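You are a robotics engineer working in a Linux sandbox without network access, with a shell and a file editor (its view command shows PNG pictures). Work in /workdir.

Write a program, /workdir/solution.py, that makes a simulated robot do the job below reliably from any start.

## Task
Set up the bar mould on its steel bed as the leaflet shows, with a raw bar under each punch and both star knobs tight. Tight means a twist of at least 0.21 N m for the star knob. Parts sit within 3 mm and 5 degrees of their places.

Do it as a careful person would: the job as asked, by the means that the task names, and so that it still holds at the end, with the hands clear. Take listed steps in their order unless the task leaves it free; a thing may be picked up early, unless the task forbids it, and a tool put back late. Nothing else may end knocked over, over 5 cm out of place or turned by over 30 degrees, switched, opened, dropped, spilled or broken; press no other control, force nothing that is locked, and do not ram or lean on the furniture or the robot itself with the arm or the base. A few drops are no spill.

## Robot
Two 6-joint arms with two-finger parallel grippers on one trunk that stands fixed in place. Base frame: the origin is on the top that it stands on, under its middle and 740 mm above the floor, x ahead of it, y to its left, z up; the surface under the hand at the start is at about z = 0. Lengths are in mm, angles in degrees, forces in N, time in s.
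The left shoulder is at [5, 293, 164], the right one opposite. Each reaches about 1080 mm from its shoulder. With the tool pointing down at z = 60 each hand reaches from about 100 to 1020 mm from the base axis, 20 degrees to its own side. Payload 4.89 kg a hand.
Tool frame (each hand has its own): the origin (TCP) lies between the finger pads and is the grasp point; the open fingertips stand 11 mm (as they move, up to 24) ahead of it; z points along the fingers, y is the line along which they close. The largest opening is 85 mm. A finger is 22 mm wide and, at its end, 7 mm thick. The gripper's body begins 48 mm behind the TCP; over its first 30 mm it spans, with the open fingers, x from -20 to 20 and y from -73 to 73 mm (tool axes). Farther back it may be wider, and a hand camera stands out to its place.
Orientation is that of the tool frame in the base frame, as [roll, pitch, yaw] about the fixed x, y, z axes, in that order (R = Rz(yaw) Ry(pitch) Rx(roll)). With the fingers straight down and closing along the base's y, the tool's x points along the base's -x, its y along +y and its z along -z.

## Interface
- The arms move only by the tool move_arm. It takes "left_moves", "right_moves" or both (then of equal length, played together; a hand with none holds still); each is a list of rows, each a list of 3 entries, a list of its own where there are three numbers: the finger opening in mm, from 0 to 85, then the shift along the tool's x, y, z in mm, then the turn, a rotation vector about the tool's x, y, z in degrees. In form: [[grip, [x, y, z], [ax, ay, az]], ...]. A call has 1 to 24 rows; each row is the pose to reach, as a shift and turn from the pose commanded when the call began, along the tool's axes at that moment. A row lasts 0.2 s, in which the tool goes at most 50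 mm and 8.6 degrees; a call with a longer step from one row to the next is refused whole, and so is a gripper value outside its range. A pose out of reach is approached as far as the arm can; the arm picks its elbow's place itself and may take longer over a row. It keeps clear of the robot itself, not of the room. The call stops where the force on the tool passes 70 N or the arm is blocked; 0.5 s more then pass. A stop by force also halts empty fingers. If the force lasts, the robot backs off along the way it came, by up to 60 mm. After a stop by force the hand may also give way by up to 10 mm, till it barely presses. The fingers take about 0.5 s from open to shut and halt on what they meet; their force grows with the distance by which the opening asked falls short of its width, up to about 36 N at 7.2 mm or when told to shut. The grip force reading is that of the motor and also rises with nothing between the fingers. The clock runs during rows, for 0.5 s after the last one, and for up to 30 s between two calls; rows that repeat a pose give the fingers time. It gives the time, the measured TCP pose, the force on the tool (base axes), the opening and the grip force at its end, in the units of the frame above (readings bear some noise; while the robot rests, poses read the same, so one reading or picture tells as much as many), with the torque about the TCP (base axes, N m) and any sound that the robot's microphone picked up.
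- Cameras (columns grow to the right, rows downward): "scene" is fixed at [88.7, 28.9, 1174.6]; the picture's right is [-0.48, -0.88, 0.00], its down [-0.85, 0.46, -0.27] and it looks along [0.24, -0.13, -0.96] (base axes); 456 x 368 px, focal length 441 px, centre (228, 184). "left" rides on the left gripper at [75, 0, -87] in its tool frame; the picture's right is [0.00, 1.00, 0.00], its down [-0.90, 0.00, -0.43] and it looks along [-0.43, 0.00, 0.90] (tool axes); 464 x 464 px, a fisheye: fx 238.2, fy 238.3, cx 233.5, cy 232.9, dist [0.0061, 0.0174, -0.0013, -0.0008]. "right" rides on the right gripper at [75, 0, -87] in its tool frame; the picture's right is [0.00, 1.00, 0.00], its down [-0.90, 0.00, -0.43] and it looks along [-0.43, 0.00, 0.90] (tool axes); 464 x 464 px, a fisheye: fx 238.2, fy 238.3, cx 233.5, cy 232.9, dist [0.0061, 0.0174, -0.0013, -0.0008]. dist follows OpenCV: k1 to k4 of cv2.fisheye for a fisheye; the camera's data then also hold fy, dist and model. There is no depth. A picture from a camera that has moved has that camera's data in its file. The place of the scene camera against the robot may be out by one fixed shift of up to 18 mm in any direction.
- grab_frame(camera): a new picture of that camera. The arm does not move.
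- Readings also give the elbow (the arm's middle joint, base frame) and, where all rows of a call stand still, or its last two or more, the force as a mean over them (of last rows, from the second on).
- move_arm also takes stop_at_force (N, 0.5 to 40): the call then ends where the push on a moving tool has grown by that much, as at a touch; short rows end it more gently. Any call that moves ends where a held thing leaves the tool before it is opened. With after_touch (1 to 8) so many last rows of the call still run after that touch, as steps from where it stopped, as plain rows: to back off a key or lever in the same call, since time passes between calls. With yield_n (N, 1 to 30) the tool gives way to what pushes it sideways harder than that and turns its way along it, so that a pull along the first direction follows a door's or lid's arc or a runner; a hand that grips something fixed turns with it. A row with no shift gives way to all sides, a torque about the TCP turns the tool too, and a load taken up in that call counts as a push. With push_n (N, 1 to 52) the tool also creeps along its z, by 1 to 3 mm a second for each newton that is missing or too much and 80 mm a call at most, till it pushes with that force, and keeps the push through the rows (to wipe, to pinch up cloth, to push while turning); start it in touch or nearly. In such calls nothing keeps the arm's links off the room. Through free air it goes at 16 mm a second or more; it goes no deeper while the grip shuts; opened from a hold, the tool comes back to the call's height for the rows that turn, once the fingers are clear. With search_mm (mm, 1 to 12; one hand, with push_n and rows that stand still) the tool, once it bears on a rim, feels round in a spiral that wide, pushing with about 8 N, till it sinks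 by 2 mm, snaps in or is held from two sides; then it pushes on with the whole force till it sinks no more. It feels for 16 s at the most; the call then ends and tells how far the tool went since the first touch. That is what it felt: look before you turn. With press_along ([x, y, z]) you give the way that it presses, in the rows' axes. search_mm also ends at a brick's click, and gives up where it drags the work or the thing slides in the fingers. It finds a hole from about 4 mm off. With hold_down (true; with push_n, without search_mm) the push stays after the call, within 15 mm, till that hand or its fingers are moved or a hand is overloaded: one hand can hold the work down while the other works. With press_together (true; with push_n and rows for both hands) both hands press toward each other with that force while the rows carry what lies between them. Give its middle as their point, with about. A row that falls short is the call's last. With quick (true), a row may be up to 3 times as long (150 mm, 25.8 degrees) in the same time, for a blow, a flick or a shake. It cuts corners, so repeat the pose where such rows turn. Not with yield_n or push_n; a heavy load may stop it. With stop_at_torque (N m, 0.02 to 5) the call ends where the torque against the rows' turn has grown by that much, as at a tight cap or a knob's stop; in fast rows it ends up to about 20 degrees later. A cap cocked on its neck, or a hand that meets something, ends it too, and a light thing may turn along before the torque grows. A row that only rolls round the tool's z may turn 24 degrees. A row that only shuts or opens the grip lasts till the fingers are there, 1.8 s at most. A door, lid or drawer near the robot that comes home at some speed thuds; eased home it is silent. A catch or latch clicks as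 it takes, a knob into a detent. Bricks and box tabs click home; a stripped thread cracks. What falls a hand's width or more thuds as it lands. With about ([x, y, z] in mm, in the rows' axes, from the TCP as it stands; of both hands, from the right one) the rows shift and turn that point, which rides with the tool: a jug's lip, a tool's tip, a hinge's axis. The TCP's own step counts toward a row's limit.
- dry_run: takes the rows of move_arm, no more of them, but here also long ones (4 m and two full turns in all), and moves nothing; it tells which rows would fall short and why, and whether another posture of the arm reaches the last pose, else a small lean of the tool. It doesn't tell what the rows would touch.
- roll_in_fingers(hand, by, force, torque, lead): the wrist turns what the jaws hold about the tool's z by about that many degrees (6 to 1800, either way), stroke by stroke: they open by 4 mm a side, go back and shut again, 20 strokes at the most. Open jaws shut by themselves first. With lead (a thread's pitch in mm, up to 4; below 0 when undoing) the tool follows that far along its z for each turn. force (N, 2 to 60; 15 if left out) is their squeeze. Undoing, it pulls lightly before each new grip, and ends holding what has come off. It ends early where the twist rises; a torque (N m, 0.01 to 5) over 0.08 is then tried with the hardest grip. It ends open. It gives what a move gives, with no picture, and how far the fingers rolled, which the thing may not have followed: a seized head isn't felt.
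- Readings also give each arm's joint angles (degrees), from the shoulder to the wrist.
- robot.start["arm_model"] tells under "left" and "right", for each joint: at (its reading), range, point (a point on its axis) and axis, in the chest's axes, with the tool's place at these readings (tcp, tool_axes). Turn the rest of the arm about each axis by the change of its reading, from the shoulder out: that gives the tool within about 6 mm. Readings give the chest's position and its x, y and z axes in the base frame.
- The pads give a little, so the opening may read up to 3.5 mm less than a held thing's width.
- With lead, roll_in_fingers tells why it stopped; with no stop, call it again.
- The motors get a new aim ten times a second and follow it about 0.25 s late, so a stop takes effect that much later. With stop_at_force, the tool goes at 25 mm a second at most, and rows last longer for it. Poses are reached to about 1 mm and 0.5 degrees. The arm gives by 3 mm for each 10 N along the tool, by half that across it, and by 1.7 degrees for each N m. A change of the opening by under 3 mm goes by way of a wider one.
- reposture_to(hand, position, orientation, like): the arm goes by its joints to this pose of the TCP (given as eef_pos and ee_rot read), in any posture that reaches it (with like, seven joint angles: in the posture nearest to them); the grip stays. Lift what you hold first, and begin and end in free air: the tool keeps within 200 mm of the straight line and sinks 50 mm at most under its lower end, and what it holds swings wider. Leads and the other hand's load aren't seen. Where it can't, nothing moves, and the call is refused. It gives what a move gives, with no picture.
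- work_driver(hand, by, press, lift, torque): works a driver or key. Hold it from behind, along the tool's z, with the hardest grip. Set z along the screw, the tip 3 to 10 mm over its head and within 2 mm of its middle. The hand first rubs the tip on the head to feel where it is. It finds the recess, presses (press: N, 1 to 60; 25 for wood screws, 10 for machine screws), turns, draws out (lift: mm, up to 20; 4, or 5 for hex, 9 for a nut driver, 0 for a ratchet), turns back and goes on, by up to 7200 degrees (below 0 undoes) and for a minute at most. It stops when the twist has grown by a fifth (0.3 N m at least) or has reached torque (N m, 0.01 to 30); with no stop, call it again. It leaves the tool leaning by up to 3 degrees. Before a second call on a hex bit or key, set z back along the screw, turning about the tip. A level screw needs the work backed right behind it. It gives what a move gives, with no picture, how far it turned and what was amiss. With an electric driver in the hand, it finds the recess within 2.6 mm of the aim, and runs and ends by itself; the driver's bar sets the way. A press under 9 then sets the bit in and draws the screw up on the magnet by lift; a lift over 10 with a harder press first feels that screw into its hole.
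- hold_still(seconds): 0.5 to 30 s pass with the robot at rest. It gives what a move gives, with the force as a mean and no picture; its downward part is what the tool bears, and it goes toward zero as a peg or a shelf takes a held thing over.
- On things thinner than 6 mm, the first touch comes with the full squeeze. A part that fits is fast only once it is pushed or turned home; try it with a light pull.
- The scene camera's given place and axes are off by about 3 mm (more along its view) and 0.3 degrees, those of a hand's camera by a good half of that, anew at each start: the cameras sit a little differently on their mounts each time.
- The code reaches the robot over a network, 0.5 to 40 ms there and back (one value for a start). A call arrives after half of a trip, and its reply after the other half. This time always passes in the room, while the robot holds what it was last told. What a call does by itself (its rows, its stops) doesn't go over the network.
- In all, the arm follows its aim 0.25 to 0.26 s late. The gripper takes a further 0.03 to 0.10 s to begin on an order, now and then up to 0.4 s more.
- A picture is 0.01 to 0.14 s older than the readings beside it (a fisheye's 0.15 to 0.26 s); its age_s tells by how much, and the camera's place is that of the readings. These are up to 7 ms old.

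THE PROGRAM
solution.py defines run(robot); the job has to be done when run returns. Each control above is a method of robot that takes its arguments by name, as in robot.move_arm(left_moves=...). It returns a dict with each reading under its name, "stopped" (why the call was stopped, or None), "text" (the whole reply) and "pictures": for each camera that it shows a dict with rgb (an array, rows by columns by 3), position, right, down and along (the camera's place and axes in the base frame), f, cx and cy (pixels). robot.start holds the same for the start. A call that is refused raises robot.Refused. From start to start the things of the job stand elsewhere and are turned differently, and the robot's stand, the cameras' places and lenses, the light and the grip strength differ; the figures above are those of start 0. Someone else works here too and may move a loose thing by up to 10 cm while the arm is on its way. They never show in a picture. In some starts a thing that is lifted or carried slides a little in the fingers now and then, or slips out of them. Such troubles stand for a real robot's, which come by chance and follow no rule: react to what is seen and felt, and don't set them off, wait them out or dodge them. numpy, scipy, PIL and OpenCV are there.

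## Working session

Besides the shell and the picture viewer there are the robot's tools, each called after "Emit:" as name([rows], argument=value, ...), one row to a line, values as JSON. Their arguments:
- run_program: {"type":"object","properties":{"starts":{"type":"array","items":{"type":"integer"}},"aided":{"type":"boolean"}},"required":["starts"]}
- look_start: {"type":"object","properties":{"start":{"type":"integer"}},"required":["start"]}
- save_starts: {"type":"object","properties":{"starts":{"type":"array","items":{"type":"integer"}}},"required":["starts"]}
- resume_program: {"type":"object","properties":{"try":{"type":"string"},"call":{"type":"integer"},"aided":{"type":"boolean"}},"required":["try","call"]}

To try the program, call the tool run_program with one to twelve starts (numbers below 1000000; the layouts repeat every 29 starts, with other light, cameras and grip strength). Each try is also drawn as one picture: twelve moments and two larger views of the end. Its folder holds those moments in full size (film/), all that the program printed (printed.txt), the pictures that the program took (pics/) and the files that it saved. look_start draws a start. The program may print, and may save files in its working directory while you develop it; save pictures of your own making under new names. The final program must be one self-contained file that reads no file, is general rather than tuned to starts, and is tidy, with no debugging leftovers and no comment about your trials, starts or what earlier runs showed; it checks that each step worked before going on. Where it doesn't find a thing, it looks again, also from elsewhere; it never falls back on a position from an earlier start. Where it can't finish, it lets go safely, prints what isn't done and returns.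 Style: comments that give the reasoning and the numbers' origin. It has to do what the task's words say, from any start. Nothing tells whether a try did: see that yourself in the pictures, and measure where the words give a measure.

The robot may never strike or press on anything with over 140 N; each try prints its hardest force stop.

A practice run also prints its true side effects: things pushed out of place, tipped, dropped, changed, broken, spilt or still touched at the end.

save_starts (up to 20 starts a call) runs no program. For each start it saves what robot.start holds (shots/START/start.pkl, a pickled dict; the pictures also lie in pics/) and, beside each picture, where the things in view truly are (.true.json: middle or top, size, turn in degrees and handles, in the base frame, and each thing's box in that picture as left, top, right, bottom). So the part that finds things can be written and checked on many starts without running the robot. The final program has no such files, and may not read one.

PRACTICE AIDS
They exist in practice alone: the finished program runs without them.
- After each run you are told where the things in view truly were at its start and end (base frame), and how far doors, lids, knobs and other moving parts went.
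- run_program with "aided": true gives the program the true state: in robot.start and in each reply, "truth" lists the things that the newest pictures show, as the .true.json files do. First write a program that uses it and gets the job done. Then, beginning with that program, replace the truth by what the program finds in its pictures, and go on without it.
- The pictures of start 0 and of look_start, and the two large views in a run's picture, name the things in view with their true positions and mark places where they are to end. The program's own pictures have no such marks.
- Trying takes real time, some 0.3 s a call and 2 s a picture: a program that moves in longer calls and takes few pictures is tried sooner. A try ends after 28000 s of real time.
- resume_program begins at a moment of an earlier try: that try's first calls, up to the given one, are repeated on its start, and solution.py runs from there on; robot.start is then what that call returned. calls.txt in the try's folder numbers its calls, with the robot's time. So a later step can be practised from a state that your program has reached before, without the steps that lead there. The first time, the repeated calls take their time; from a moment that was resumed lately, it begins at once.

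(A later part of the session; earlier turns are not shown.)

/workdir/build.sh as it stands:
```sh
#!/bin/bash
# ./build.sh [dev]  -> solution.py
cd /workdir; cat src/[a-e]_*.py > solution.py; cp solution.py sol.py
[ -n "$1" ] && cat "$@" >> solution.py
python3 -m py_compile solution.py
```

```bash
cd /workdir && cat dev.py kd.py kd2.py kl.sh lg.sh final.py; ls runs | tail -12
```

```text
# ---- development hooks
import pickle, time
np.set_printoptions(precision=2, suppress=True, linewidth=250)
def log(*a):
    open('log.txt', 'a').write(' '.join(f'{x:.2f}' if isinstance(x, (float, np.floating)) else str(x) for x in a) + '\n')
_std = ('clock', 'left_', 'right_', 'chest', 'left joints', 'right joints')
def sound(hand):
    return (hand.readings['stopped'] or '')[:90]
_look = Hand.look
_n = [0]
def _l(self):
    v = _look(self)
    pickle.dump(dict(n=_n[0], h=self.name, pose=self.pose, width=self.width, spheres=v.spheres, mount=(v.camera.mount.origin, v.camera.mount.axes),
                     sheet=self.room.sheet and self.room.sheet.origin, bed=self.room.bed and (*self.room.bed.origin, self.room.bed.yaw)), open('views.pkl', 'ab'))
    open('log.txt', 'a').write(f'<{_n[0]}>')
    v.n = _n[0]; _n[0] += 1
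    return v
Hand.look = _l
def _cf(self, poses):
    halves = [half for pair in zip([self.aim, *poses], poses) for half in (np.mean(pair, axis=0), pair[1])]
    t = self.robot.dry_run(**self.rows(halves))["text"]
    if "would fall short" in t: log("   dry", self.name, self.aim, [p.round().tolist() for p in poses], t[:500])
    return "would fall short" not in t
Hand.can_follow = _cf
_note = Hand.note
def _nt(self, reply, aim=None):
    extra = [l for l in reply['text'].split('\n') if not l.startswith(_std + ('stops so far', 'stopped in row'))]
    if extra: log("   !!", reply['clock'], extra)
    F = max(np.linalg.norm(reply[n + '_force']) for n in SIDE); s = reply['stopped'] or ''
    if F > 28 or '70' in s or 'block' in s: log("   !! HARD", reply['clock'], self.name, round(F), s[:160], reply[self.name + '_eef_pos'])
    elif s: log("   stop", s[:160], round(F))
    return _note(self, reply, aim)
Hand.note = _nt
T0 = time.time()

_ep = end_places
def end_places(view, kind, frame):
    r = _ep(view, kind, frame)
    pickle.dump(dict(n=view.n, kind=kind.name, width=kind.width, frame=(frame.origin, frame.axes), r=r), open('ends.pkl', 'ab'))
    return r
_play = Hand.play
def _pl(self, poses, **o):
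    t, z = self.readings["clock"], self.pose[2]
    try:
        return _play(self, poses, **o)
    except Setback:
        log("   SLIP", round(z), '->', self.pose[:3].round(), round(self.readings["clock"] - t, 1), (self.readings["stopped"] or "")[:18])
        raise
Hand.play = _pl

_ins=Job.insert
def _i(self,hand,seat):
    self.drops=getattr(self,'drops',{k:list(v) for k,v in DROPS.items()}); i=self.room.seats.index(seat)
    if self.drops.get(i) and hand.readings['clock']<3200:
        how=self.drops[i].pop(0); rng=np.random.default_rng(int(hand.readings['clock']*10))
        if how=='m':
            self.watch_bed(hand,hand.aim[5]); p=rng.uniform([-105,-80,0],[105,80,0]); g=hand.aim.copy(); g[:2]=self.room.bed.outer(p)[:2]
            hand.travel(g)
        elif how=='t':
            while 1:
                g=downward(rng.uniform(180,450),rng.uniform(-330,-180),rng.uniform(60,120),rng.uniform(90,270),rng.choice([-1,1])*rng.uniform(45,60))
                if hand.gap(g,self.room.obstacles(),hand.other.posture_at(hand.other.parks[0]))>25 and dist(g[:2],self.room.bed.origin[:2])>180: break
            hand.make_room(g); hand.travel(g)
        elif how in 'sS':
            def ct(h):
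                del self.catch_thread
                if how=='S': self.catch_thread(h)
                h.let_go(); log('  DROP',how); raise Setback('forced drop')
            self.catch_thread=ct
            return _ins(self,hand,seat)
        hand.let_go(); log('  DROP',how,g[:3]); raise Setback('forced drop')
    return _ins(self,hand,seat)
Job.insert=_i
DROPS={17:'ttttS'}
#!/bin/bash
# knob story of a run
for R in /workdir/runs/$1*; do echo -n "${R##*/}: "
sed -n '/SEAT star/,$p' $R/log.txt | sed -E 's/<[0-9]+>//g' | grep -E "SEAT|  grip|closed|put down|SETB|FOUND|HARD|pull|DROP|probe|SLIP|no way" | sed -E 's/ +/ /g; s/SEAT (star )?([a-zA-Z]).* ([0-9]+)\..*/|\2\3/; s/ grip (.)[a-z]+ \[[^]]*\] \[ ?([-0-9]+)[^ ]* ([-0-9]+)[^ ]* ([-0-9]+)[^ ]* [^ ]+ ([-0-9]+).*/ g\1(\2,\3,\4,p\5)/; s/ closed ([0-9.]+)0 .*/w\1/; s/ put down \[ ?([-0-9]+)[^ ]* ([-0-9]+)[^]]*\] \[ ?[^ ]+ [^ ]+ ([^ ]+) .*/ put(\1,\2,\3)/; s/pull \[.* ([-0-9.]+) ?\]/p\1/; s/SETBACK forced drop//; s/SETBACK (the )?/ !/; s/ DROP (.).*/ DROP\1/; s/FOUND 33/F-up/; s/FOUND 22/F-side/; s/FOUND 30/F-head/; s/ False//; s/SLIP.*/SLIP/' | cut -c1-110 | tr -d '\n'; echo; done
#!/bin/bash
for R in /workdir/runs/$1*; do echo -n "${R##*/}: "
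grep -E "SEAT|slide|SETB|MOVED|!!|SLIP|nudge|AGAIN|no way|pull|twist|put down|FOUND|HANDOVER" $R/log.txt | sed -E 's/<[0-9]+>//g; s/SEAT (end |brass |side |star )?([a-z]).*/|\2/; s/ +/ /g; s/ slide \[ ?-?0\.[0-6]? .*//; s/ slide \[ ?([-0-9.a-z]+).*/ \1/; s/SETBACK the/ !/; s/pull \[.* ([-0-9.]+) ?\]/p\1/; s/twist /t/; s/put down.*/putdown/; s/np.float64//g' | cut -c1-150 | tr -d '\n'; echo; grep -A30 Traceback $R/printed.txt | tail -4 | cut -c1-200; done
import glob,re,ast
s=''.join(open(f).read() for f in sorted(glob.glob('src/[a-e]_*.py')))
s=''.join(l for l in s.splitlines(True) if not re.match(r'\s*log\(',l))
t=ast.parse(s); open('solution.py','w').write(s)
assert not re.search(r'(?<![.\w])log\(',s)
print(len(s.splitlines()),'lines; long:',[(i+1,len(l)) for i,l in enumerate(s.splitlines()) if len(l)>120])
names=set(re.findall(r'def (\w+)|^class (\w+)',s,re.M)); names={a or b for a,b in names}|set(re.findall(r'\b[A-Z][A-Z_]{2,}\b',s))|{a.asname or a.name for n in ast.walk(t) if isinstance(n,(ast.Import,ast.ImportFrom)) for a in n.names}
print('unused:',[n for n in names if len(re.findall(r'\b'+n+r'\b',s))<2])
045_start83
045_start84
045_start85
045_start86
045_start87
045_start88
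045_start89
045_start90
047_start82
048_start90
049_start90
050_start90
```

```bash
cd /workdir && echo "DROPS={16:'tm',17:'tS'}" > kd2.py && ./build.sh dev.py kd.py kd2.py && rm -rf src_051 && cp -r src src_051
```

```text
(no output)
```

Emit:
run_program(starts=[86,82,90,91,92,93,94,95])

```text
start 86: the program ran to its end; ended at 2314 s after 1573 calls; force stops 0; side effects: none; picture: runs/051_start86/film.png
truly, at the start (base frame, mm): steel mould bed middle [408.0, -68.0, 41.0], turned -87.0 degrees; slotted end block middle [146.0, 39.0, 15.0], turned -37.0 degrees; slotted end block middle [149.0, 198.0, 15.0], turned 42.0 degrees; brass divider middle [357.0, 222.0, 23.0], turned -101.0 degrees; brass divider middle [394.0, 215.0, 23.0], turned -101.0 degrees; brass divider middle [432.0, 207.0, 23.0], turned -101.0 degrees; thick side wall middle [291.0, 203.0, 15.0], turned 96.0 degrees; thick side wall middle [506.0, 192.0, 23.0], turned -101.0 degrees; raw paste bar middle [166.0, -260.0, 6.0], turned 114.0 degrees; wooden punch middle [539.0, -127.0, 16.0], turned -93.0 degrees; raw paste bar middle [234.0, -346.0, 6.0], turned -93.0 degrees; wooden punch middle [602.0, -388.0, 16.0], turned 121.0 degrees; raw paste bar middle [285.0, -315.0, 6.0], turned -87.0 degrees; wooden punch middle [521.0, -339.0, 16.0], turned -88.0 degrees; raw paste bar middle [394.0, -360.0, 6.0], turned -90.0 degrees; wooden punch middle [446.0, -355.0, 16.0], turned -94.0 degrees
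truly, at the end (base frame, mm): steel mould bed middle [408.0, -68.0, 41.0], turned -87.0 degrees; slotted end block middle [403.0, 27.0, 29.0], turned 93.0 degrees; slotted end block middle [413.0, -164.0, 29.0], turned -87.0 degrees; brass divider middle [409.0, -69.0, 29.0], turned -87.0 degrees; brass divider middle [431.0, -67.0, 29.0], turned -87.0 degrees; brass divider middle [386.0, -71.0, 29.0], turned -87.0 degrees; thick side wall middle [456.0, -65.0, 29.0], turned 93.0 degrees; thick side wall middle [361.0, -70.0, 29.0], turned -87.0 degrees; wooden punch middle [375.0, -71.0, 42.0], turned -87.0 degrees; wooden punch middle [397.0, -68.0, 42.0], turned 93.0 degrees; wooden punch middle [442.0, -66.0, 42.0], turned -87.0 degrees; wooden punch middle [420.0, -67.0, 42.0], turned -87.0 degrees; red clamp bar middle [408.0, -69.0, 65.0], turned 93.0 degrees; star knob middle [333.0, -73.0, 84.0], turned -164.0 degrees; star knob middle [580.0, -280.0, 14.0], turned 93.0 degrees
Setback: the end block slipped out of the fingers
Setback: forced drop
Setback: forced drop
Setback: no star knob was found within reach
Setback: forced drop
Setback: no star knob was found within reach
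Setback: no star knob was found within reach
Setback: no star knob was found within reach
Setback: no star knob was found within reach
Setback: no star knob was found within reach
Setback: no star knob was found within reach
Not done: fitting star knob
Not done: tightening the star knobs.

start 82: the program ran to its end; ended at 2166 s after 1549 calls; force stops 0; side effects: none; picture: runs/051_start82/film.png
truly, at the start (base frame, mm): steel mould bed middle [396.0, 3.0, 41.0], turned -89.0 degrees; slotted end block middle [230.0, 201.0, 15.0], turned -158.0 degrees; slotted end block middle [114.0, 281.0, 15.0], turned 112.0 degrees; brass divider middle [349.0, 260.0, 23.0], turned -90.0 degrees; brass divider middle [387.0, 260.0, 23.0], turned -90.0 degrees; brass divider middle [425.0, 260.0, 23.0], turned -90.0 degrees; thick side wall middle [595.0, 327.0, 15.0], turned 110.0 degrees; thick side wall middle [533.0, 33.0, 15.0], turned -87.0 degrees; raw paste bar middle [132.0, -23.0, 6.0], turned 124.0 degrees; wooden punch middle [398.0, -293.0, 16.0], turned -93.0 degrees; raw paste bar middle [228.0, -188.0, 6.0], turned -61.0 degrees; wooden punch middle [447.0, -228.0, 16.0], turned -91.0 degrees; raw paste bar middle [309.0, -286.0, 6.0], turned -93.0 degrees; wooden punch middle [488.0, -266.0, 16.0], turned -91.0 degrees; raw paste bar middle [346.0, -255.0, 6.0], turned -90.0 degrees; wooden punch middle [527.0, -243.0, 16.0], turned -88.0 degrees
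truly, at the end (base frame, mm): steel mould bed middle [395.0, 3.0, 41.0], turned -89.0 degrees; slotted end block middle [394.0, 98.0, 29.0], turned 91.0 degrees; slotted end block middle [397.0, -92.0, 29.0], turned -89.0 degrees; brass divider middle [373.0, 2.0, 29.0], turned -89.0 degrees; brass divider middle [396.0, 3.0, 29.0], turned -89.0 degrees; brass divider middle [418.0, 3.0, 29.0], turned -89.0 degrees; thick side wall middle [443.0, 4.0, 29.0], turned 91.0 degrees; thick side wall middle [348.0, 1.0, 29.0], turned -89.0 degrees; wooden punch middle [407.0, 3.0, 42.0], turned -90.0 degrees; wooden punch middle [385.0, 2.0, 42.0], turned -89.0 degrees; wooden punch middle [429.0, 3.0, 42.0], turned -90.0 degrees; wooden punch middle [361.0, 2.0, 42.0], turned -89.0 degrees; red clamp bar middle [395.0, 2.0, 65.0], turned 91.0 degrees; star knob middle [320.0, 2.0, 82.0], turned -141.0 degrees; star knob middle [470.0, 4.0, 83.0], turned -136.0 degrees
Setback: the fingers met something beside the clamp bar
Setback: forced drop
Setback: forced drop
Setback: no star knob was found within reach
Setback: forced drop
Setback: forced drop
The mould is set up; its knobs withstand 0.55 and 0.41 N m.

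start 90: the program ran to its end; ended at 2742 s after 1938 calls; force stops 0; side effects: none; picture: runs/051_start90/film.png
truly, at the start (base frame, mm): steel mould bed middle [384.0, -61.0, 41.0], turned -91.0 degrees; slotted end block middle [116.0, 124.0, 15.0], turned 163.0 degrees; slotted end block middle [302.0, 139.0, 15.0], turned 175.0 degrees; brass divider middle [365.0, 264.0, 23.0], turned -96.0 degrees; brass divider middle [402.0, 260.0, 23.0], turned -96.0 degrees; brass divider middle [440.0, 256.0, 23.0], turned -96.0 degrees; thick side wall middle [478.0, 252.0, 23.0], turned -96.0 degrees; thick side wall middle [516.0, 248.0, 23.0], turned -96.0 degrees; raw paste bar middle [208.0, -314.0, 6.0], turned -85.0 degrees; wooden punch middle [302.0, -426.0, 16.0], turned -91.0 degrees; raw paste bar middle [78.0, -279.0, 6.0], turned -76.0 degrees; wooden punch middle [422.0, -343.0, 16.0], turned -113.0 degrees; raw paste bar middle [162.0, -327.0, 6.0], turned 95.0 degrees; wooden punch middle [504.0, -312.0, 16.0], turned -89.0 degrees; raw paste bar middle [259.0, -262.0, 6.0], turned -89.0 degrees; wooden punch middle [588.0, -320.0, 16.0], turned -61.0 degrees
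truly, at the end (base frame, mm): steel mould bed middle [383.0, -61.0, 41.0], turned -91.0 degrees; slotted end block middle [381.0, -156.0, 29.0], turned -91.0 degrees; slotted end block middle [386.0, 34.0, 29.0], turned 88.0 degrees; brass divider middle [406.0, -62.0, 29.0], turned -91.0 degrees; brass divider middle [383.0, -61.0, 29.0], turned -91.0 degrees; brass divider middle [361.0, -60.0, 29.0], turned -91.0 degrees; thick side wall middle [336.0, -58.0, 29.0], turned -91.0 degrees; thick side wall middle [431.0, -62.0, 29.0], turned -91.0 degrees; wooden punch middle [395.0, -61.0, 42.0], turned -91.0 degrees; wooden punch middle [417.0, -61.0, 42.0], turned -92.0 degrees; wooden punch middle [372.0, -61.0, 42.0], turned -91.0 degrees; wooden punch middle [350.0, -61.0, 42.0], turned -91.0 degrees; red clamp bar middle [383.0, -62.0, 65.0], turned -92.0 degrees; star knob middle [308.0, -59.0, 82.0], turned -15.0 degrees; star knob middle [458.0, -63.0, 83.0], turned -13.0 degrees
Setback: the raw bar is not where it was seen
Setback: the fingers missed the raw bar
Setback: the fingers met something beside the punch
Setback: forced drop
Setback: forced drop
Setback: forced drop
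Setback: no steady grip was found on the star knob
Setback: the star knob slipped out of the fingers
Setback: forced drop
The mould is set up; its knobs withstand 0.51 and 0.41 N m.

start 91: the program ran to its end; ended at 1975 s after 1382 calls; force stops 0; side effects: none; picture: runs/051_start91/film.png
truly, at the start (base frame, mm): steel mould bed middle [423.0, 65.0, 41.0], turned 81.0 degrees; slotted end block middle [126.0, 247.0, 15.0], turned -18.0 degrees; slotted end block middle [109.0, -38.0, 15.0], turned 176.0 degrees; brass divider middle [330.0, 362.0, 23.0], turned -101.0 degrees; brass divider middle [368.0, 355.0, 23.0], turned -101.0 degrees; brass divider middle [405.0, 348.0, 23.0], turned -101.0 degrees; thick side wall middle [567.0, 366.0, 15.0], turned -100.0 degrees; thick side wall middle [480.0, 334.0, 23.0], turned -101.0 degrees; raw paste bar middle [91.0, -222.0, 6.0], turned 75.0 degrees; wooden punch middle [397.0, -237.0, 16.0], turned -97.0 degrees; raw paste bar middle [236.0, -183.0, 6.0], turned 76.0 degrees; wooden punch middle [456.0, -210.0, 16.0], turned -91.0 degrees; raw paste bar middle [296.0, -187.0, 6.0], turned -87.0 degrees; wooden punch middle [495.0, -216.0, 16.0], turned -92.0 degrees; raw paste bar middle [344.0, -165.0, 6.0], turned -91.0 degrees; wooden punch middle [534.0, -193.0, 16.0], turned -89.0 degrees
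truly, at the end (base frame, mm): steel mould bed middle [423.0, 66.0, 41.0], turned 81.0 degrees; slotted end block middle [407.0, -28.0, 29.0], turned -100.0 degrees; slotted end block middle [438.0, 160.0, 29.0], turned 80.0 degrees; brass divider middle [400.0, 70.0, 29.0], turned -99.0 degrees; brass divider middle [423.0, 66.0, 29.0], turned -99.0 degrees; brass divider middle [445.0, 61.0, 29.0], turned -99.0 degrees; thick side wall middle [469.0, 59.0, 29.0], turned -99.0 degrees; thick side wall middle [376.0, 74.0, 29.0], turned -99.0 degrees; wooden punch middle [434.0, 63.0, 42.0], turned -99.0 degrees; wooden punch middle [412.0, 67.0, 42.0], turned -99.0 degrees; wooden punch middle [456.0, 59.0, 42.0], turned -100.0 degrees; wooden punch middle [388.0, 72.0, 42.0], turned -100.0 degrees; red clamp bar middle [423.0, 65.0, 64.0], turned 81.0 degrees; star knob middle [349.0, 78.0, 82.0], turned -148.0 degrees; star knob middle [497.0, 53.0, 83.0], turned 58.0 degrees
Setback: the brass divider slipped out of the fingers
Setback: forced drop
Setback: forced drop
Setback: the star knob is not where it was seen
Setback: forced drop
Setback: forced drop
The mould is set up; its knobs withstand 0.43 and 0.38 N m.

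start 92: the program ran to its end; ended at 2185 s after 1535 calls; force stops 0; side effects: none; picture: runs/051_start92/film.png
truly, at the start (base frame, mm): steel mould bed middle [431.0, 9.0, 41.0], turned -85.0 degrees; slotted end block middle [178.0, 254.0, 15.0], turned 165.0 degrees; slotted end block middle [266.0, 366.0, 15.0], turned 172.0 degrees; brass divider middle [353.0, 281.0, 23.0], turned -95.0 degrees; brass divider middle [391.0, 278.0, 23.0], turned -95.0 degrees; brass divider middle [428.0, 275.0, 23.0], turned -95.0 degrees; thick side wall middle [606.0, 333.0, 15.0], turned -83.0 degrees; thick side wall middle [504.0, 269.0, 23.0], turned -95.0 degrees; raw paste bar middle [205.0, -276.0, 6.0], turned -97.0 degrees; wooden punch middle [347.0, -220.0, 16.0], turned 86.0 degrees; raw paste bar middle [259.0, -262.0, 6.0], turned -93.0 degrees; wooden punch middle [416.0, -271.0, 16.0], turned -107.0 degrees; raw paste bar middle [299.0, -255.0, 6.0], turned -90.0 degrees; wooden punch middle [477.0, -251.0, 16.0], turned -91.0 degrees; raw paste bar middle [91.0, -92.0, 6.0], turned 100.0 degrees; wooden punch middle [627.0, -328.0, 16.0], turned 161.0 degrees
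truly, at the end (base frame, mm): steel mould bed middle [430.0, 9.0, 41.0], turned -85.0 degrees; slotted end block middle [439.0, -86.0, 29.0], turned -85.0 degrees; slotted end block middle [422.0, 103.0, 29.0], turned 95.0 degrees; brass divider middle [408.0, 7.0, 29.0], turned -85.0 degrees; brass divider middle [453.0, 11.0, 29.0], turned -85.0 degrees; brass divider middle [430.0, 9.0, 29.0], turned -85.0 degrees; thick side wall middle [478.0, 13.0, 29.0], turned -85.0 degrees; thick side wall middle [383.0, 5.0, 29.0], turned -85.0 degrees; wooden punch middle [419.0, 8.0, 42.0], turned 95.0 degrees; wooden punch middle [465.0, 12.0, 42.0], turned -85.0 degrees; wooden punch middle [442.0, 10.0, 42.0], turned -85.0 degrees; wooden punch middle [397.0, 6.0, 42.0], turned 95.0 degrees; red clamp bar middle [430.0, 9.0, 65.0], turned -85.0 degrees; star knob middle [539.0, 28.0, 14.0], turned -125.0 degrees; star knob middle [356.0, 2.0, 83.0], turned -64.0 degrees
Setback: the fingers missed the end block
Setback: forced drop
Setback: forced drop
Setback: no star knob was found within reach
Setback: no star knob was found within reach
Setback: no star knob was found within reach
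Setback: no star knob was found within reach
Setback: no star knob was found within reach
Setback: no star knob was found within reach
Setback: no star knob was found within reach
Setback: no star knob was found within reach
Not done: fitting star knob
Not done: tightening the star knobs.

start 93: the program ran to its end; ended at 2336 s after 1639 calls; force stops 0; side effects: none; picture: runs/051_start93/film.png
truly, at the start (base frame, mm): steel mould bed middle [446.0, 32.0, 41.0], turned -93.0 degrees; slotted end block middle [249.0, 241.0, 15.0], turned 31.0 degrees; slotted end block middle [116.0, 293.0, 15.0], turned 81.0 degrees; brass divider middle [348.0, 291.0, 23.0], turned -86.0 degrees; brass divider middle [386.0, 294.0, 23.0], turned -86.0 degrees; brass divider middle [424.0, 296.0, 23.0], turned -86.0 degrees; thick side wall middle [462.0, 299.0, 23.0], turned -86.0 degrees; thick side wall middle [500.0, 301.0, 23.0], turned -86.0 degrees; raw paste bar middle [153.0, -295.0, 6.0], turned 68.0 degrees; wooden punch middle [396.0, -250.0, 16.0], turned -82.0 degrees; raw paste bar middle [232.0, -164.0, 6.0], turned -86.0 degrees; wooden punch middle [443.0, -205.0, 16.0], turned -90.0 degrees; raw paste bar middle [293.0, -239.0, 6.0], turned -93.0 degrees; wooden punch middle [487.0, -227.0, 16.0], turned -97.0 degrees; raw paste bar middle [338.0, -215.0, 6.0], turned -94.0 degrees; wooden punch middle [601.0, -310.0, 16.0], turned 81.0 degrees
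truly, at the end (base frame, mm): steel mould bed middle [445.0, 32.0, 41.0], turned -93.0 degrees; slotted end block middle [451.0, 127.0, 29.0], turned 86.0 degrees; slotted end block middle [440.0, -63.0, 29.0], turned -93.0 degrees; brass divider middle [445.0, 32.0, 29.0], turned -93.0 degrees; brass divider middle [468.0, 31.0, 29.0], turned -93.0 degrees; brass divider middle [423.0, 33.0, 29.0], turned -93.0 degrees; thick side wall middle [493.0, 30.0, 29.0], turned -93.0 degrees; thick side wall middle [398.0, 35.0, 29.0], turned -93.0 degrees; wooden punch middle [412.0, 35.0, 42.0], turned -93.0 degrees; wooden punch middle [457.0, 31.0, 42.0], turned -93.0 degrees; wooden punch middle [434.0, 32.0, 42.0], turned -94.0 degrees; wooden punch middle [480.0, 30.0, 42.0], turned 87.0 degrees; red clamp bar middle [446.0, 32.0, 65.0], turned -93.0 degrees; star knob middle [225.0, -178.0, 16.0], turned 152.0 degrees; star knob middle [371.0, 36.0, 83.0], turned 147.0 degrees
Setback: the raw bar slid in the fingers
Setback: forced drop
Setback: forced drop
Setback: forced drop
Setback: the fingers missed the star knob
Setback: no star knob was found within reach
Setback: no star knob was found within reach
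Setback: no star knob was found within reach
Setback: the fingers missed the star knob
Setback: no star knob was found within reach
Setback: no star knob was found within reach
Not done: fitting star knob
Not done: tightening the star knobs.

start 94: the program ran to its end; ended at 2067 s after 1469 calls; force stops 0; side effects: none; picture: runs/051_start94/film.png
truly, at the start (base frame, mm): steel mould bed middle [437.0, 25.0, 41.0], turned -84.0 degrees; slotted end block middle [251.0, 239.0, 15.0], turned -91.0 degrees; slotted end block middle [250.0, 377.0, 15.0], turned -20.0 degrees; brass divider middle [364.0, 316.0, 23.0], turned -73.0 degrees; brass divider middle [400.0, 327.0, 23.0], turned -73.0 degrees; brass divider middle [437.0, 338.0, 23.0], turned -73.0 degrees; thick side wall middle [473.0, 349.0, 23.0], turned -73.0 degrees; thick side wall middle [565.0, 410.0, 15.0], turned -89.0 degrees; raw paste bar middle [216.0, -272.0, 6.0], turned -83.0 degrees; wooden punch middle [400.0, -251.0, 16.0], turned -90.0 degrees; raw paste bar middle [306.0, -200.0, 6.0], turned 94.0 degrees; wooden punch middle [449.0, -243.0, 16.0], turned -86.0 degrees; raw paste bar middle [122.0, -284.0, 6.0], turned 57.0 degrees; wooden punch middle [494.0, -331.0, 16.0], turned 92.0 degrees; raw paste bar middle [348.0, -203.0, 6.0], turned -92.0 degrees; wooden punch middle [539.0, -205.0, 16.0], turned -90.0 degrees
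truly, at the end (base frame, mm): steel mould bed middle [437.0, 25.0, 41.0], turned -84.0 degrees; slotted end block middle [427.0, 120.0, 29.0], turned 96.0 degrees; slotted end block middle [447.0, -70.0, 29.0], turned -84.0 degrees; brass divider middle [459.0, 27.0, 29.0], turned -84.0 degrees; brass divider middle [437.0, 24.0, 29.0], turned -84.0 degrees; brass divider middle [415.0, 22.0, 29.0], turned -84.0 degrees; thick side wall middle [390.0, 20.0, 29.0], turned -84.0 degrees; thick side wall middle [484.0, 30.0, 29.0], turned -84.0 degrees; wooden punch middle [471.0, 28.0, 42.0], turned -84.0 degrees; wooden punch middle [448.0, 27.0, 42.0], turned -84.0 degrees; wooden punch middle [426.0, 24.0, 42.0], turned 96.0 degrees; wooden punch middle [403.0, 21.0, 42.0], turned -84.0 degrees; red clamp bar middle [436.0, 24.0, 65.0], turned -84.0 degrees; star knob middle [362.0, 18.0, 82.0], turned -15.0 degrees; star knob middle [511.0, 33.0, 83.0], turned 27.0 degrees
Setback: the fingers missed the raw bar
Setback: forced drop
Setback: forced drop
Setback: forced drop
Setback: forced drop
The mould is set up; its knobs withstand 0.39 and 0.34 N m.

start 95: the program ran to its end; ended at 2467 s after 1724 calls; force stops 0; side effects: none; picture: runs/051_start95/film.png
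truly, at the start (base frame, mm): steel mould bed middle [399.0, 72.0, 41.0], turned -91.0 degrees; slotted end block middle [153.0, 217.0, 15.0], turned 59.0 degrees; slotted end block middle [307.0, 281.0, 15.0], turned -11.0 degrees; brass divider middle [370.0, 338.0, 23.0], turned -88.0 degrees; brass divider middle [408.0, 339.0, 23.0], turned -88.0 degrees; brass divider middle [446.0, 341.0, 23.0], turned -88.0 degrees; thick side wall middle [484.0, 342.0, 23.0], turned -88.0 degrees; thick side wall middle [522.0, 344.0, 23.0], turned -88.0 degrees; raw paste bar middle [209.0, -207.0, 6.0], turned -85.0 degrees; wooden punch middle [410.0, -170.0, 16.0], turned -53.0 degrees; raw paste bar middle [251.0, -202.0, 6.0], turned -87.0 degrees; wooden punch middle [156.0, -272.0, 16.0], turned -98.0 degrees; raw paste bar middle [303.0, -226.0, 6.0], turned -80.0 degrees; wooden punch middle [500.0, -230.0, 16.0], turned -87.0 degrees; raw paste bar middle [117.0, -39.0, 6.0], turned -108.0 degrees; wooden punch middle [617.0, -304.0, 16.0], turned 59.0 degrees
truly, at the end (base frame, mm): steel mould bed middle [399.0, 71.0, 41.0], turned -91.0 degrees; slotted end block middle [397.0, -24.0, 29.0], turned -91.0 degrees; slotted end block middle [400.0, 167.0, 29.0], turned 89.0 degrees; brass divider middle [399.0, 71.0, 29.0], turned -91.0 degrees; brass divider middle [421.0, 71.0, 29.0], turned -91.0 degrees; brass divider middle [376.0, 71.0, 29.0], turned -91.0 degrees; thick side wall middle [446.0, 71.0, 29.0], turned -91.0 degrees; thick side wall middle [351.0, 73.0, 29.0], turned -91.0 degrees; wooden punch middle [432.0, 71.0, 42.0], turned -91.0 degrees; wooden punch middle [364.0, 73.0, 42.0], turned -91.0 degrees; wooden punch middle [410.0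, 71.0, 42.0], turned -91.0 degrees; wooden punch middle [388.0, 72.0, 42.0], turned 89.0 degrees; red clamp bar middle [399.0, 71.0, 65.0], turned 89.0 degrees; star knob middle [474.0, 70.0, 89.0], turned -126.0 degrees; star knob middle [324.0, 73.0, 84.0], turned 177.0 degrees
Setback: the end block slipped out of the fingers
Setback: forced drop
Setback: the star knob slipped out of the fingers
Setback: the fingers missed the star knob
Setback: the fingers missed the star knob
Setback: the fingers missed the star knob
Setback: the fingers missed the star knob
Setback: forced drop
Setback: forced drop
Setback: the star knob's thread did not catch
Setback: the star knob slipped out of the fingers
Not done: fitting star knob
Not done: tightening the star knobs.
```

```bash
cd /workdir && ./kl.sh 051
```

```text
051_start82: |k777 gl(301,206,35,p0)w33.0 DROPt FOUND side [ 345. -143. 32.] 110 0.38|k885 gr(104,-181,39,p-0)w32.6 DROPm FOUND head [378. 6. 94.] -134 0.46 True|k1062 gr(369,-3,98,p45)w32.9 put(250,20,1.2) gr(250,-12,27,p45)w32.7 put(208,-141,-0.21) gr(200,-149,35,p0)w32.7 p-6.8|k1273 !no star knob was found within reach FOUND side [ 345. -143. 32.] 110 0.38|k1346 gr(346,-147,26,p0)w33.6 put(300,-178,0.) gr(299,-179,26,p0)w33.5 put(300,-179,-0.1) gr(302,-162,27,p-45)w33.3 put(208,-183,0.11) gr(199,-175,35,p0)w32.9 DROPt FOUND slant [ 361. -223. 34.] 47 0.52|k1662 gr(365,-218,30,p26)w32.4 put(325,-207,0.35) gr(325,-199,35,p0)w32.7 p-8.9 DROPS FOUND up [471. 4. 101.] -46 0.57|k1871 probe 5.57 p-10.|t1959|D2165
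051_start86: |k803 gr(102,-97,35,p0)w32.8 DROPt FOUND head [ 396. -205. 22.] 1 0.66|k918 gr(238,151,35,p0)w33.1 DROPm FOUND side [ 380. -121. 90.] -96 0.40 True FOUND head [ 396. -206. 22.] -1 0.63|k1077 gr(378,-133,85,p45)w33.0 put(266,-141,0.65) gr(273,-149,35,p0)w32.6 p-9.|k1232 !no star knob was found within reach FOUND head [ 396. -206. 22.] -71 0.67|k1304 gr(400,-217,26,p45)w32.7 put(260,-210,0.71) gr(284,-233,27,p45)w32.7 put(208,-191,-0.04) gr(199,-199,35,p0)w32.8 DROPt|k1611 !no star knob was found within reach|k1760 !no star knob was found within reach|k1908 !no star knob was found within reach|k2040 !no star knob was found within reach|k2175 !no star knob was found within reach|k2313 !no star knob was found within reach|D2313
051_start90: |k1072 gr(131,-6,35,p0)w32.7 DROPt FOUND side [ 462. -371. 32.] -171 0.36|k1186 gl(449,-372,27,p45)w33.4 put(308,-233,3.49) gr(298,-222,26,p0)w32.8 put(253,-125,-0.3) gr(238,-124,27,p45)w33.0 put(212,-200,3.68) gr(216,-200,30,p26)w32.9 put(219,-194,-0.02) gr(224,-198,35,p0)w32.7 DROPm FOUND head [274. -6. 22.] -147 0.56|k1545 gr(263,-13,26,p45)w32.8 put(213,-138,0.64) gr(191,-115,27,p-45)w32.5 put(209,-184,0.17) gr(198,-174,35,p0)w32.9 p-7.4|k1766 gr(208,167,35,p-0)w32.9 DROPt FOUND head [ 218. -213. 22.] 161 0.61|k1884 !no steady grip was found on the star knob FOUND head [ 218. -213. 22.] 18 0.64|k2068 gr(230,-209,26,p-45)w32.7 SLIP !star knob slipped out of the fingers FOUND head [ 196. -187. 22.] 115 0.64|k2211 gr(190,-175,26,p45)w32.7 put(214,-139,0.57) gr(191,-116,27,p-45)w32.9 put(208,-183,-0.25) gr(200,-176,35,p-0)w32.7 p-6.3 DROPS FOUND up [459. -63. 100.] -151 0.65|k2479 probe 6.34 p-6.9|t2561|D2741
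051_start91: |k846 gl(266,209,35,p-0)w32.8 DROPt FOUND side [ 299. -192. 32.] -36 0.38|k958 gr(297,-190,35,p0)w33.7 DROPm FOUND slant [429. 74. 106.] -1 0.39 True|k1115 !star knob is not where it was seen FOUND slant [429. 74. 106.] -1 0.38 True|k1253 gl(435,74,102,p-26)w33.9 put(300,132,0.74) gl(301,124,35,p0)w32.9 p-10.9|k1411 gr(192,-54,35,p0)w32.9 DROPt FOUND up [ 411. -271. 22.] -43 0.60|k1532 gr(410,-270,35,p-0)w33.0 p-7.2 DROPS FOUND up [498. 53. 100.] -4 0.54|k1693 probe 6.27 p-7.5|t1778|D1975
051_start92: |k787 gl(249,197,35,p-0)w32.8 DROPt FOUND side [ 246. -161. 32.] 75 0.39|k894 gr(249,-148,27,p45)w32.7 put(208,-183,-0.36) gr(199,-175,35,p-0)w32.7 DROPm|k1113 gr(49,196,35,p0)w32.5 p-12.8|k1221 !no star knob was found within reach|k1316 !no star knob was found within reach|k1461 !no star knob was found within reach|k1608 !no star knob was found within reach|k1753 !no star knob was found within reach|k1899 !no star knob was found within reach|k2041 !no star knob was found within reach|k2184 !no star knob was found within reach|D2184
051_start93: |k792 gr(149,-151,35,p0)w32.9 DROPt FOUND up [ 321. -182. 22.] -6 0.48|k913 gr(320,-181,35,p-0)w33.2 DROPm FOUND head [ 389. -141. 22.] -68 0.42|k1081 gr(393,-152,26,p45)w32.8 put(254,-125,0.64) gr(287,-123,27,p45)w33.4 put(212,-125,-0.1) gr(224,-124,35,p-0)w32.7 p-8.6|k1307 gr(96,177,35,p-0)w32.9 DROPt FOUND slant [ 280. -213. 34.] -13 0.35|k1434 gr(286,-214,30,p26)w22.2 !fingers missed the star knob|k1610 !no star knob was found within reach|k1754 !no star knob was found within reach|k1899 !no star knob was found within reach FOUND side [ 281. -208. 32.] -29 0.35|k2028 gr(292,-214,27,p-45)w22.5 !fingers missed the star knob|k2192 !no star knob was found within reach|k2335 !no star knob was found within reach|D2335
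051_start94: |k885 gl(123,96,35,p0)w33.0 DROPt FOUND head [ 284. -148. 22.] -110 0.44|k991 gl(279,-159,26,p45)w32.6 put(238,-11,0.85) gr(216,-34,27,p45)w33.1 put(200,-188,0.27) gr(199,-198,35,p-0)w32.8 DROPm FOUND side [461. 102. 90.] 153 0.39 True|k1257 gl(450,108,85,p45)w32.9 put(433,208,3.05) gl(435,209,27,p-45)w32.7 put(300,187,0.28) gl(301,198,35,p0)w32.8 p-6.9|k1474 gl(184,99,35,p-0)w33.0 DROPt FOUND slant [ 265. -206. 34.] 95 0.37|k1583 gr(264,-199,30,p26)w32.7 put(230,-205,-0.52) gr(225,-199,35,p0)w32.5 p-8.1 DROPS FOUND up [512. 33. 100.] -84 0.47|k1801 probe 6.08 p-6.9|t1895|D2066
051_start95: |k855 gl(140,118,35,p-0)w32.8 DROPt FOUND side [ 421. -244. 32.] 107 0.38|k966 gr(420,-245,35,p0)w33.6 SLIP !star knob slipped out of the fingers FOUND head [510. -41. 22.] 47 0.58|k1134 gl(201,135,35,p0)w32.9 p-9.6|k1234 gr(512,-37,39,p-20)w18.9 !fingers missed the star knob FOUND slant [509. -36. 34.] 47 0.43|k1312 gr(511,-32,39,p-20)w18.9 !fingers missed the star knob FOUND side [496. -29. 46.] 158 0.37 True|k1452 gr(500,-30,40,p0)w17.6 !fingers missed the star knob FOUND head [509. -34. 22.] 117 0.50|k1614 gr(510,-37,37,p0)w17.9 !fingers missed the star knob FOUND side [504. -32. 32.] 162 0.49|k1747 gr(507,-32,26,p0)w33.0 put(377,-100,0.1) gr(375,-107,26,p45)w33.0 put(270,-125,0.45) gr(237,-124,27,p45)w32.5 put(212,-200,0.54) gr(200,-200,35,p0)w32.6 DROPt FOUND head [ 512. -144. 22.] -81 0.55|k2087 gr(511,-139,25,p0)w32.8 put(500,-146,-0.2) gr(487,-152,26,p45)w32.8 put(344,-150,0.89) gr(313,-149,27,p45)w32.7 put(213,-200,-0.18) gr(201,-199,35,p0)w32.8 p-6.4 DROPS FOUND up [474. 70. 101.] -108 0.60|k2407 probe 5.87 p-3.7 !star knob's thread did not catch SLIP !star knob slipped out of the fingers|D2467
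```

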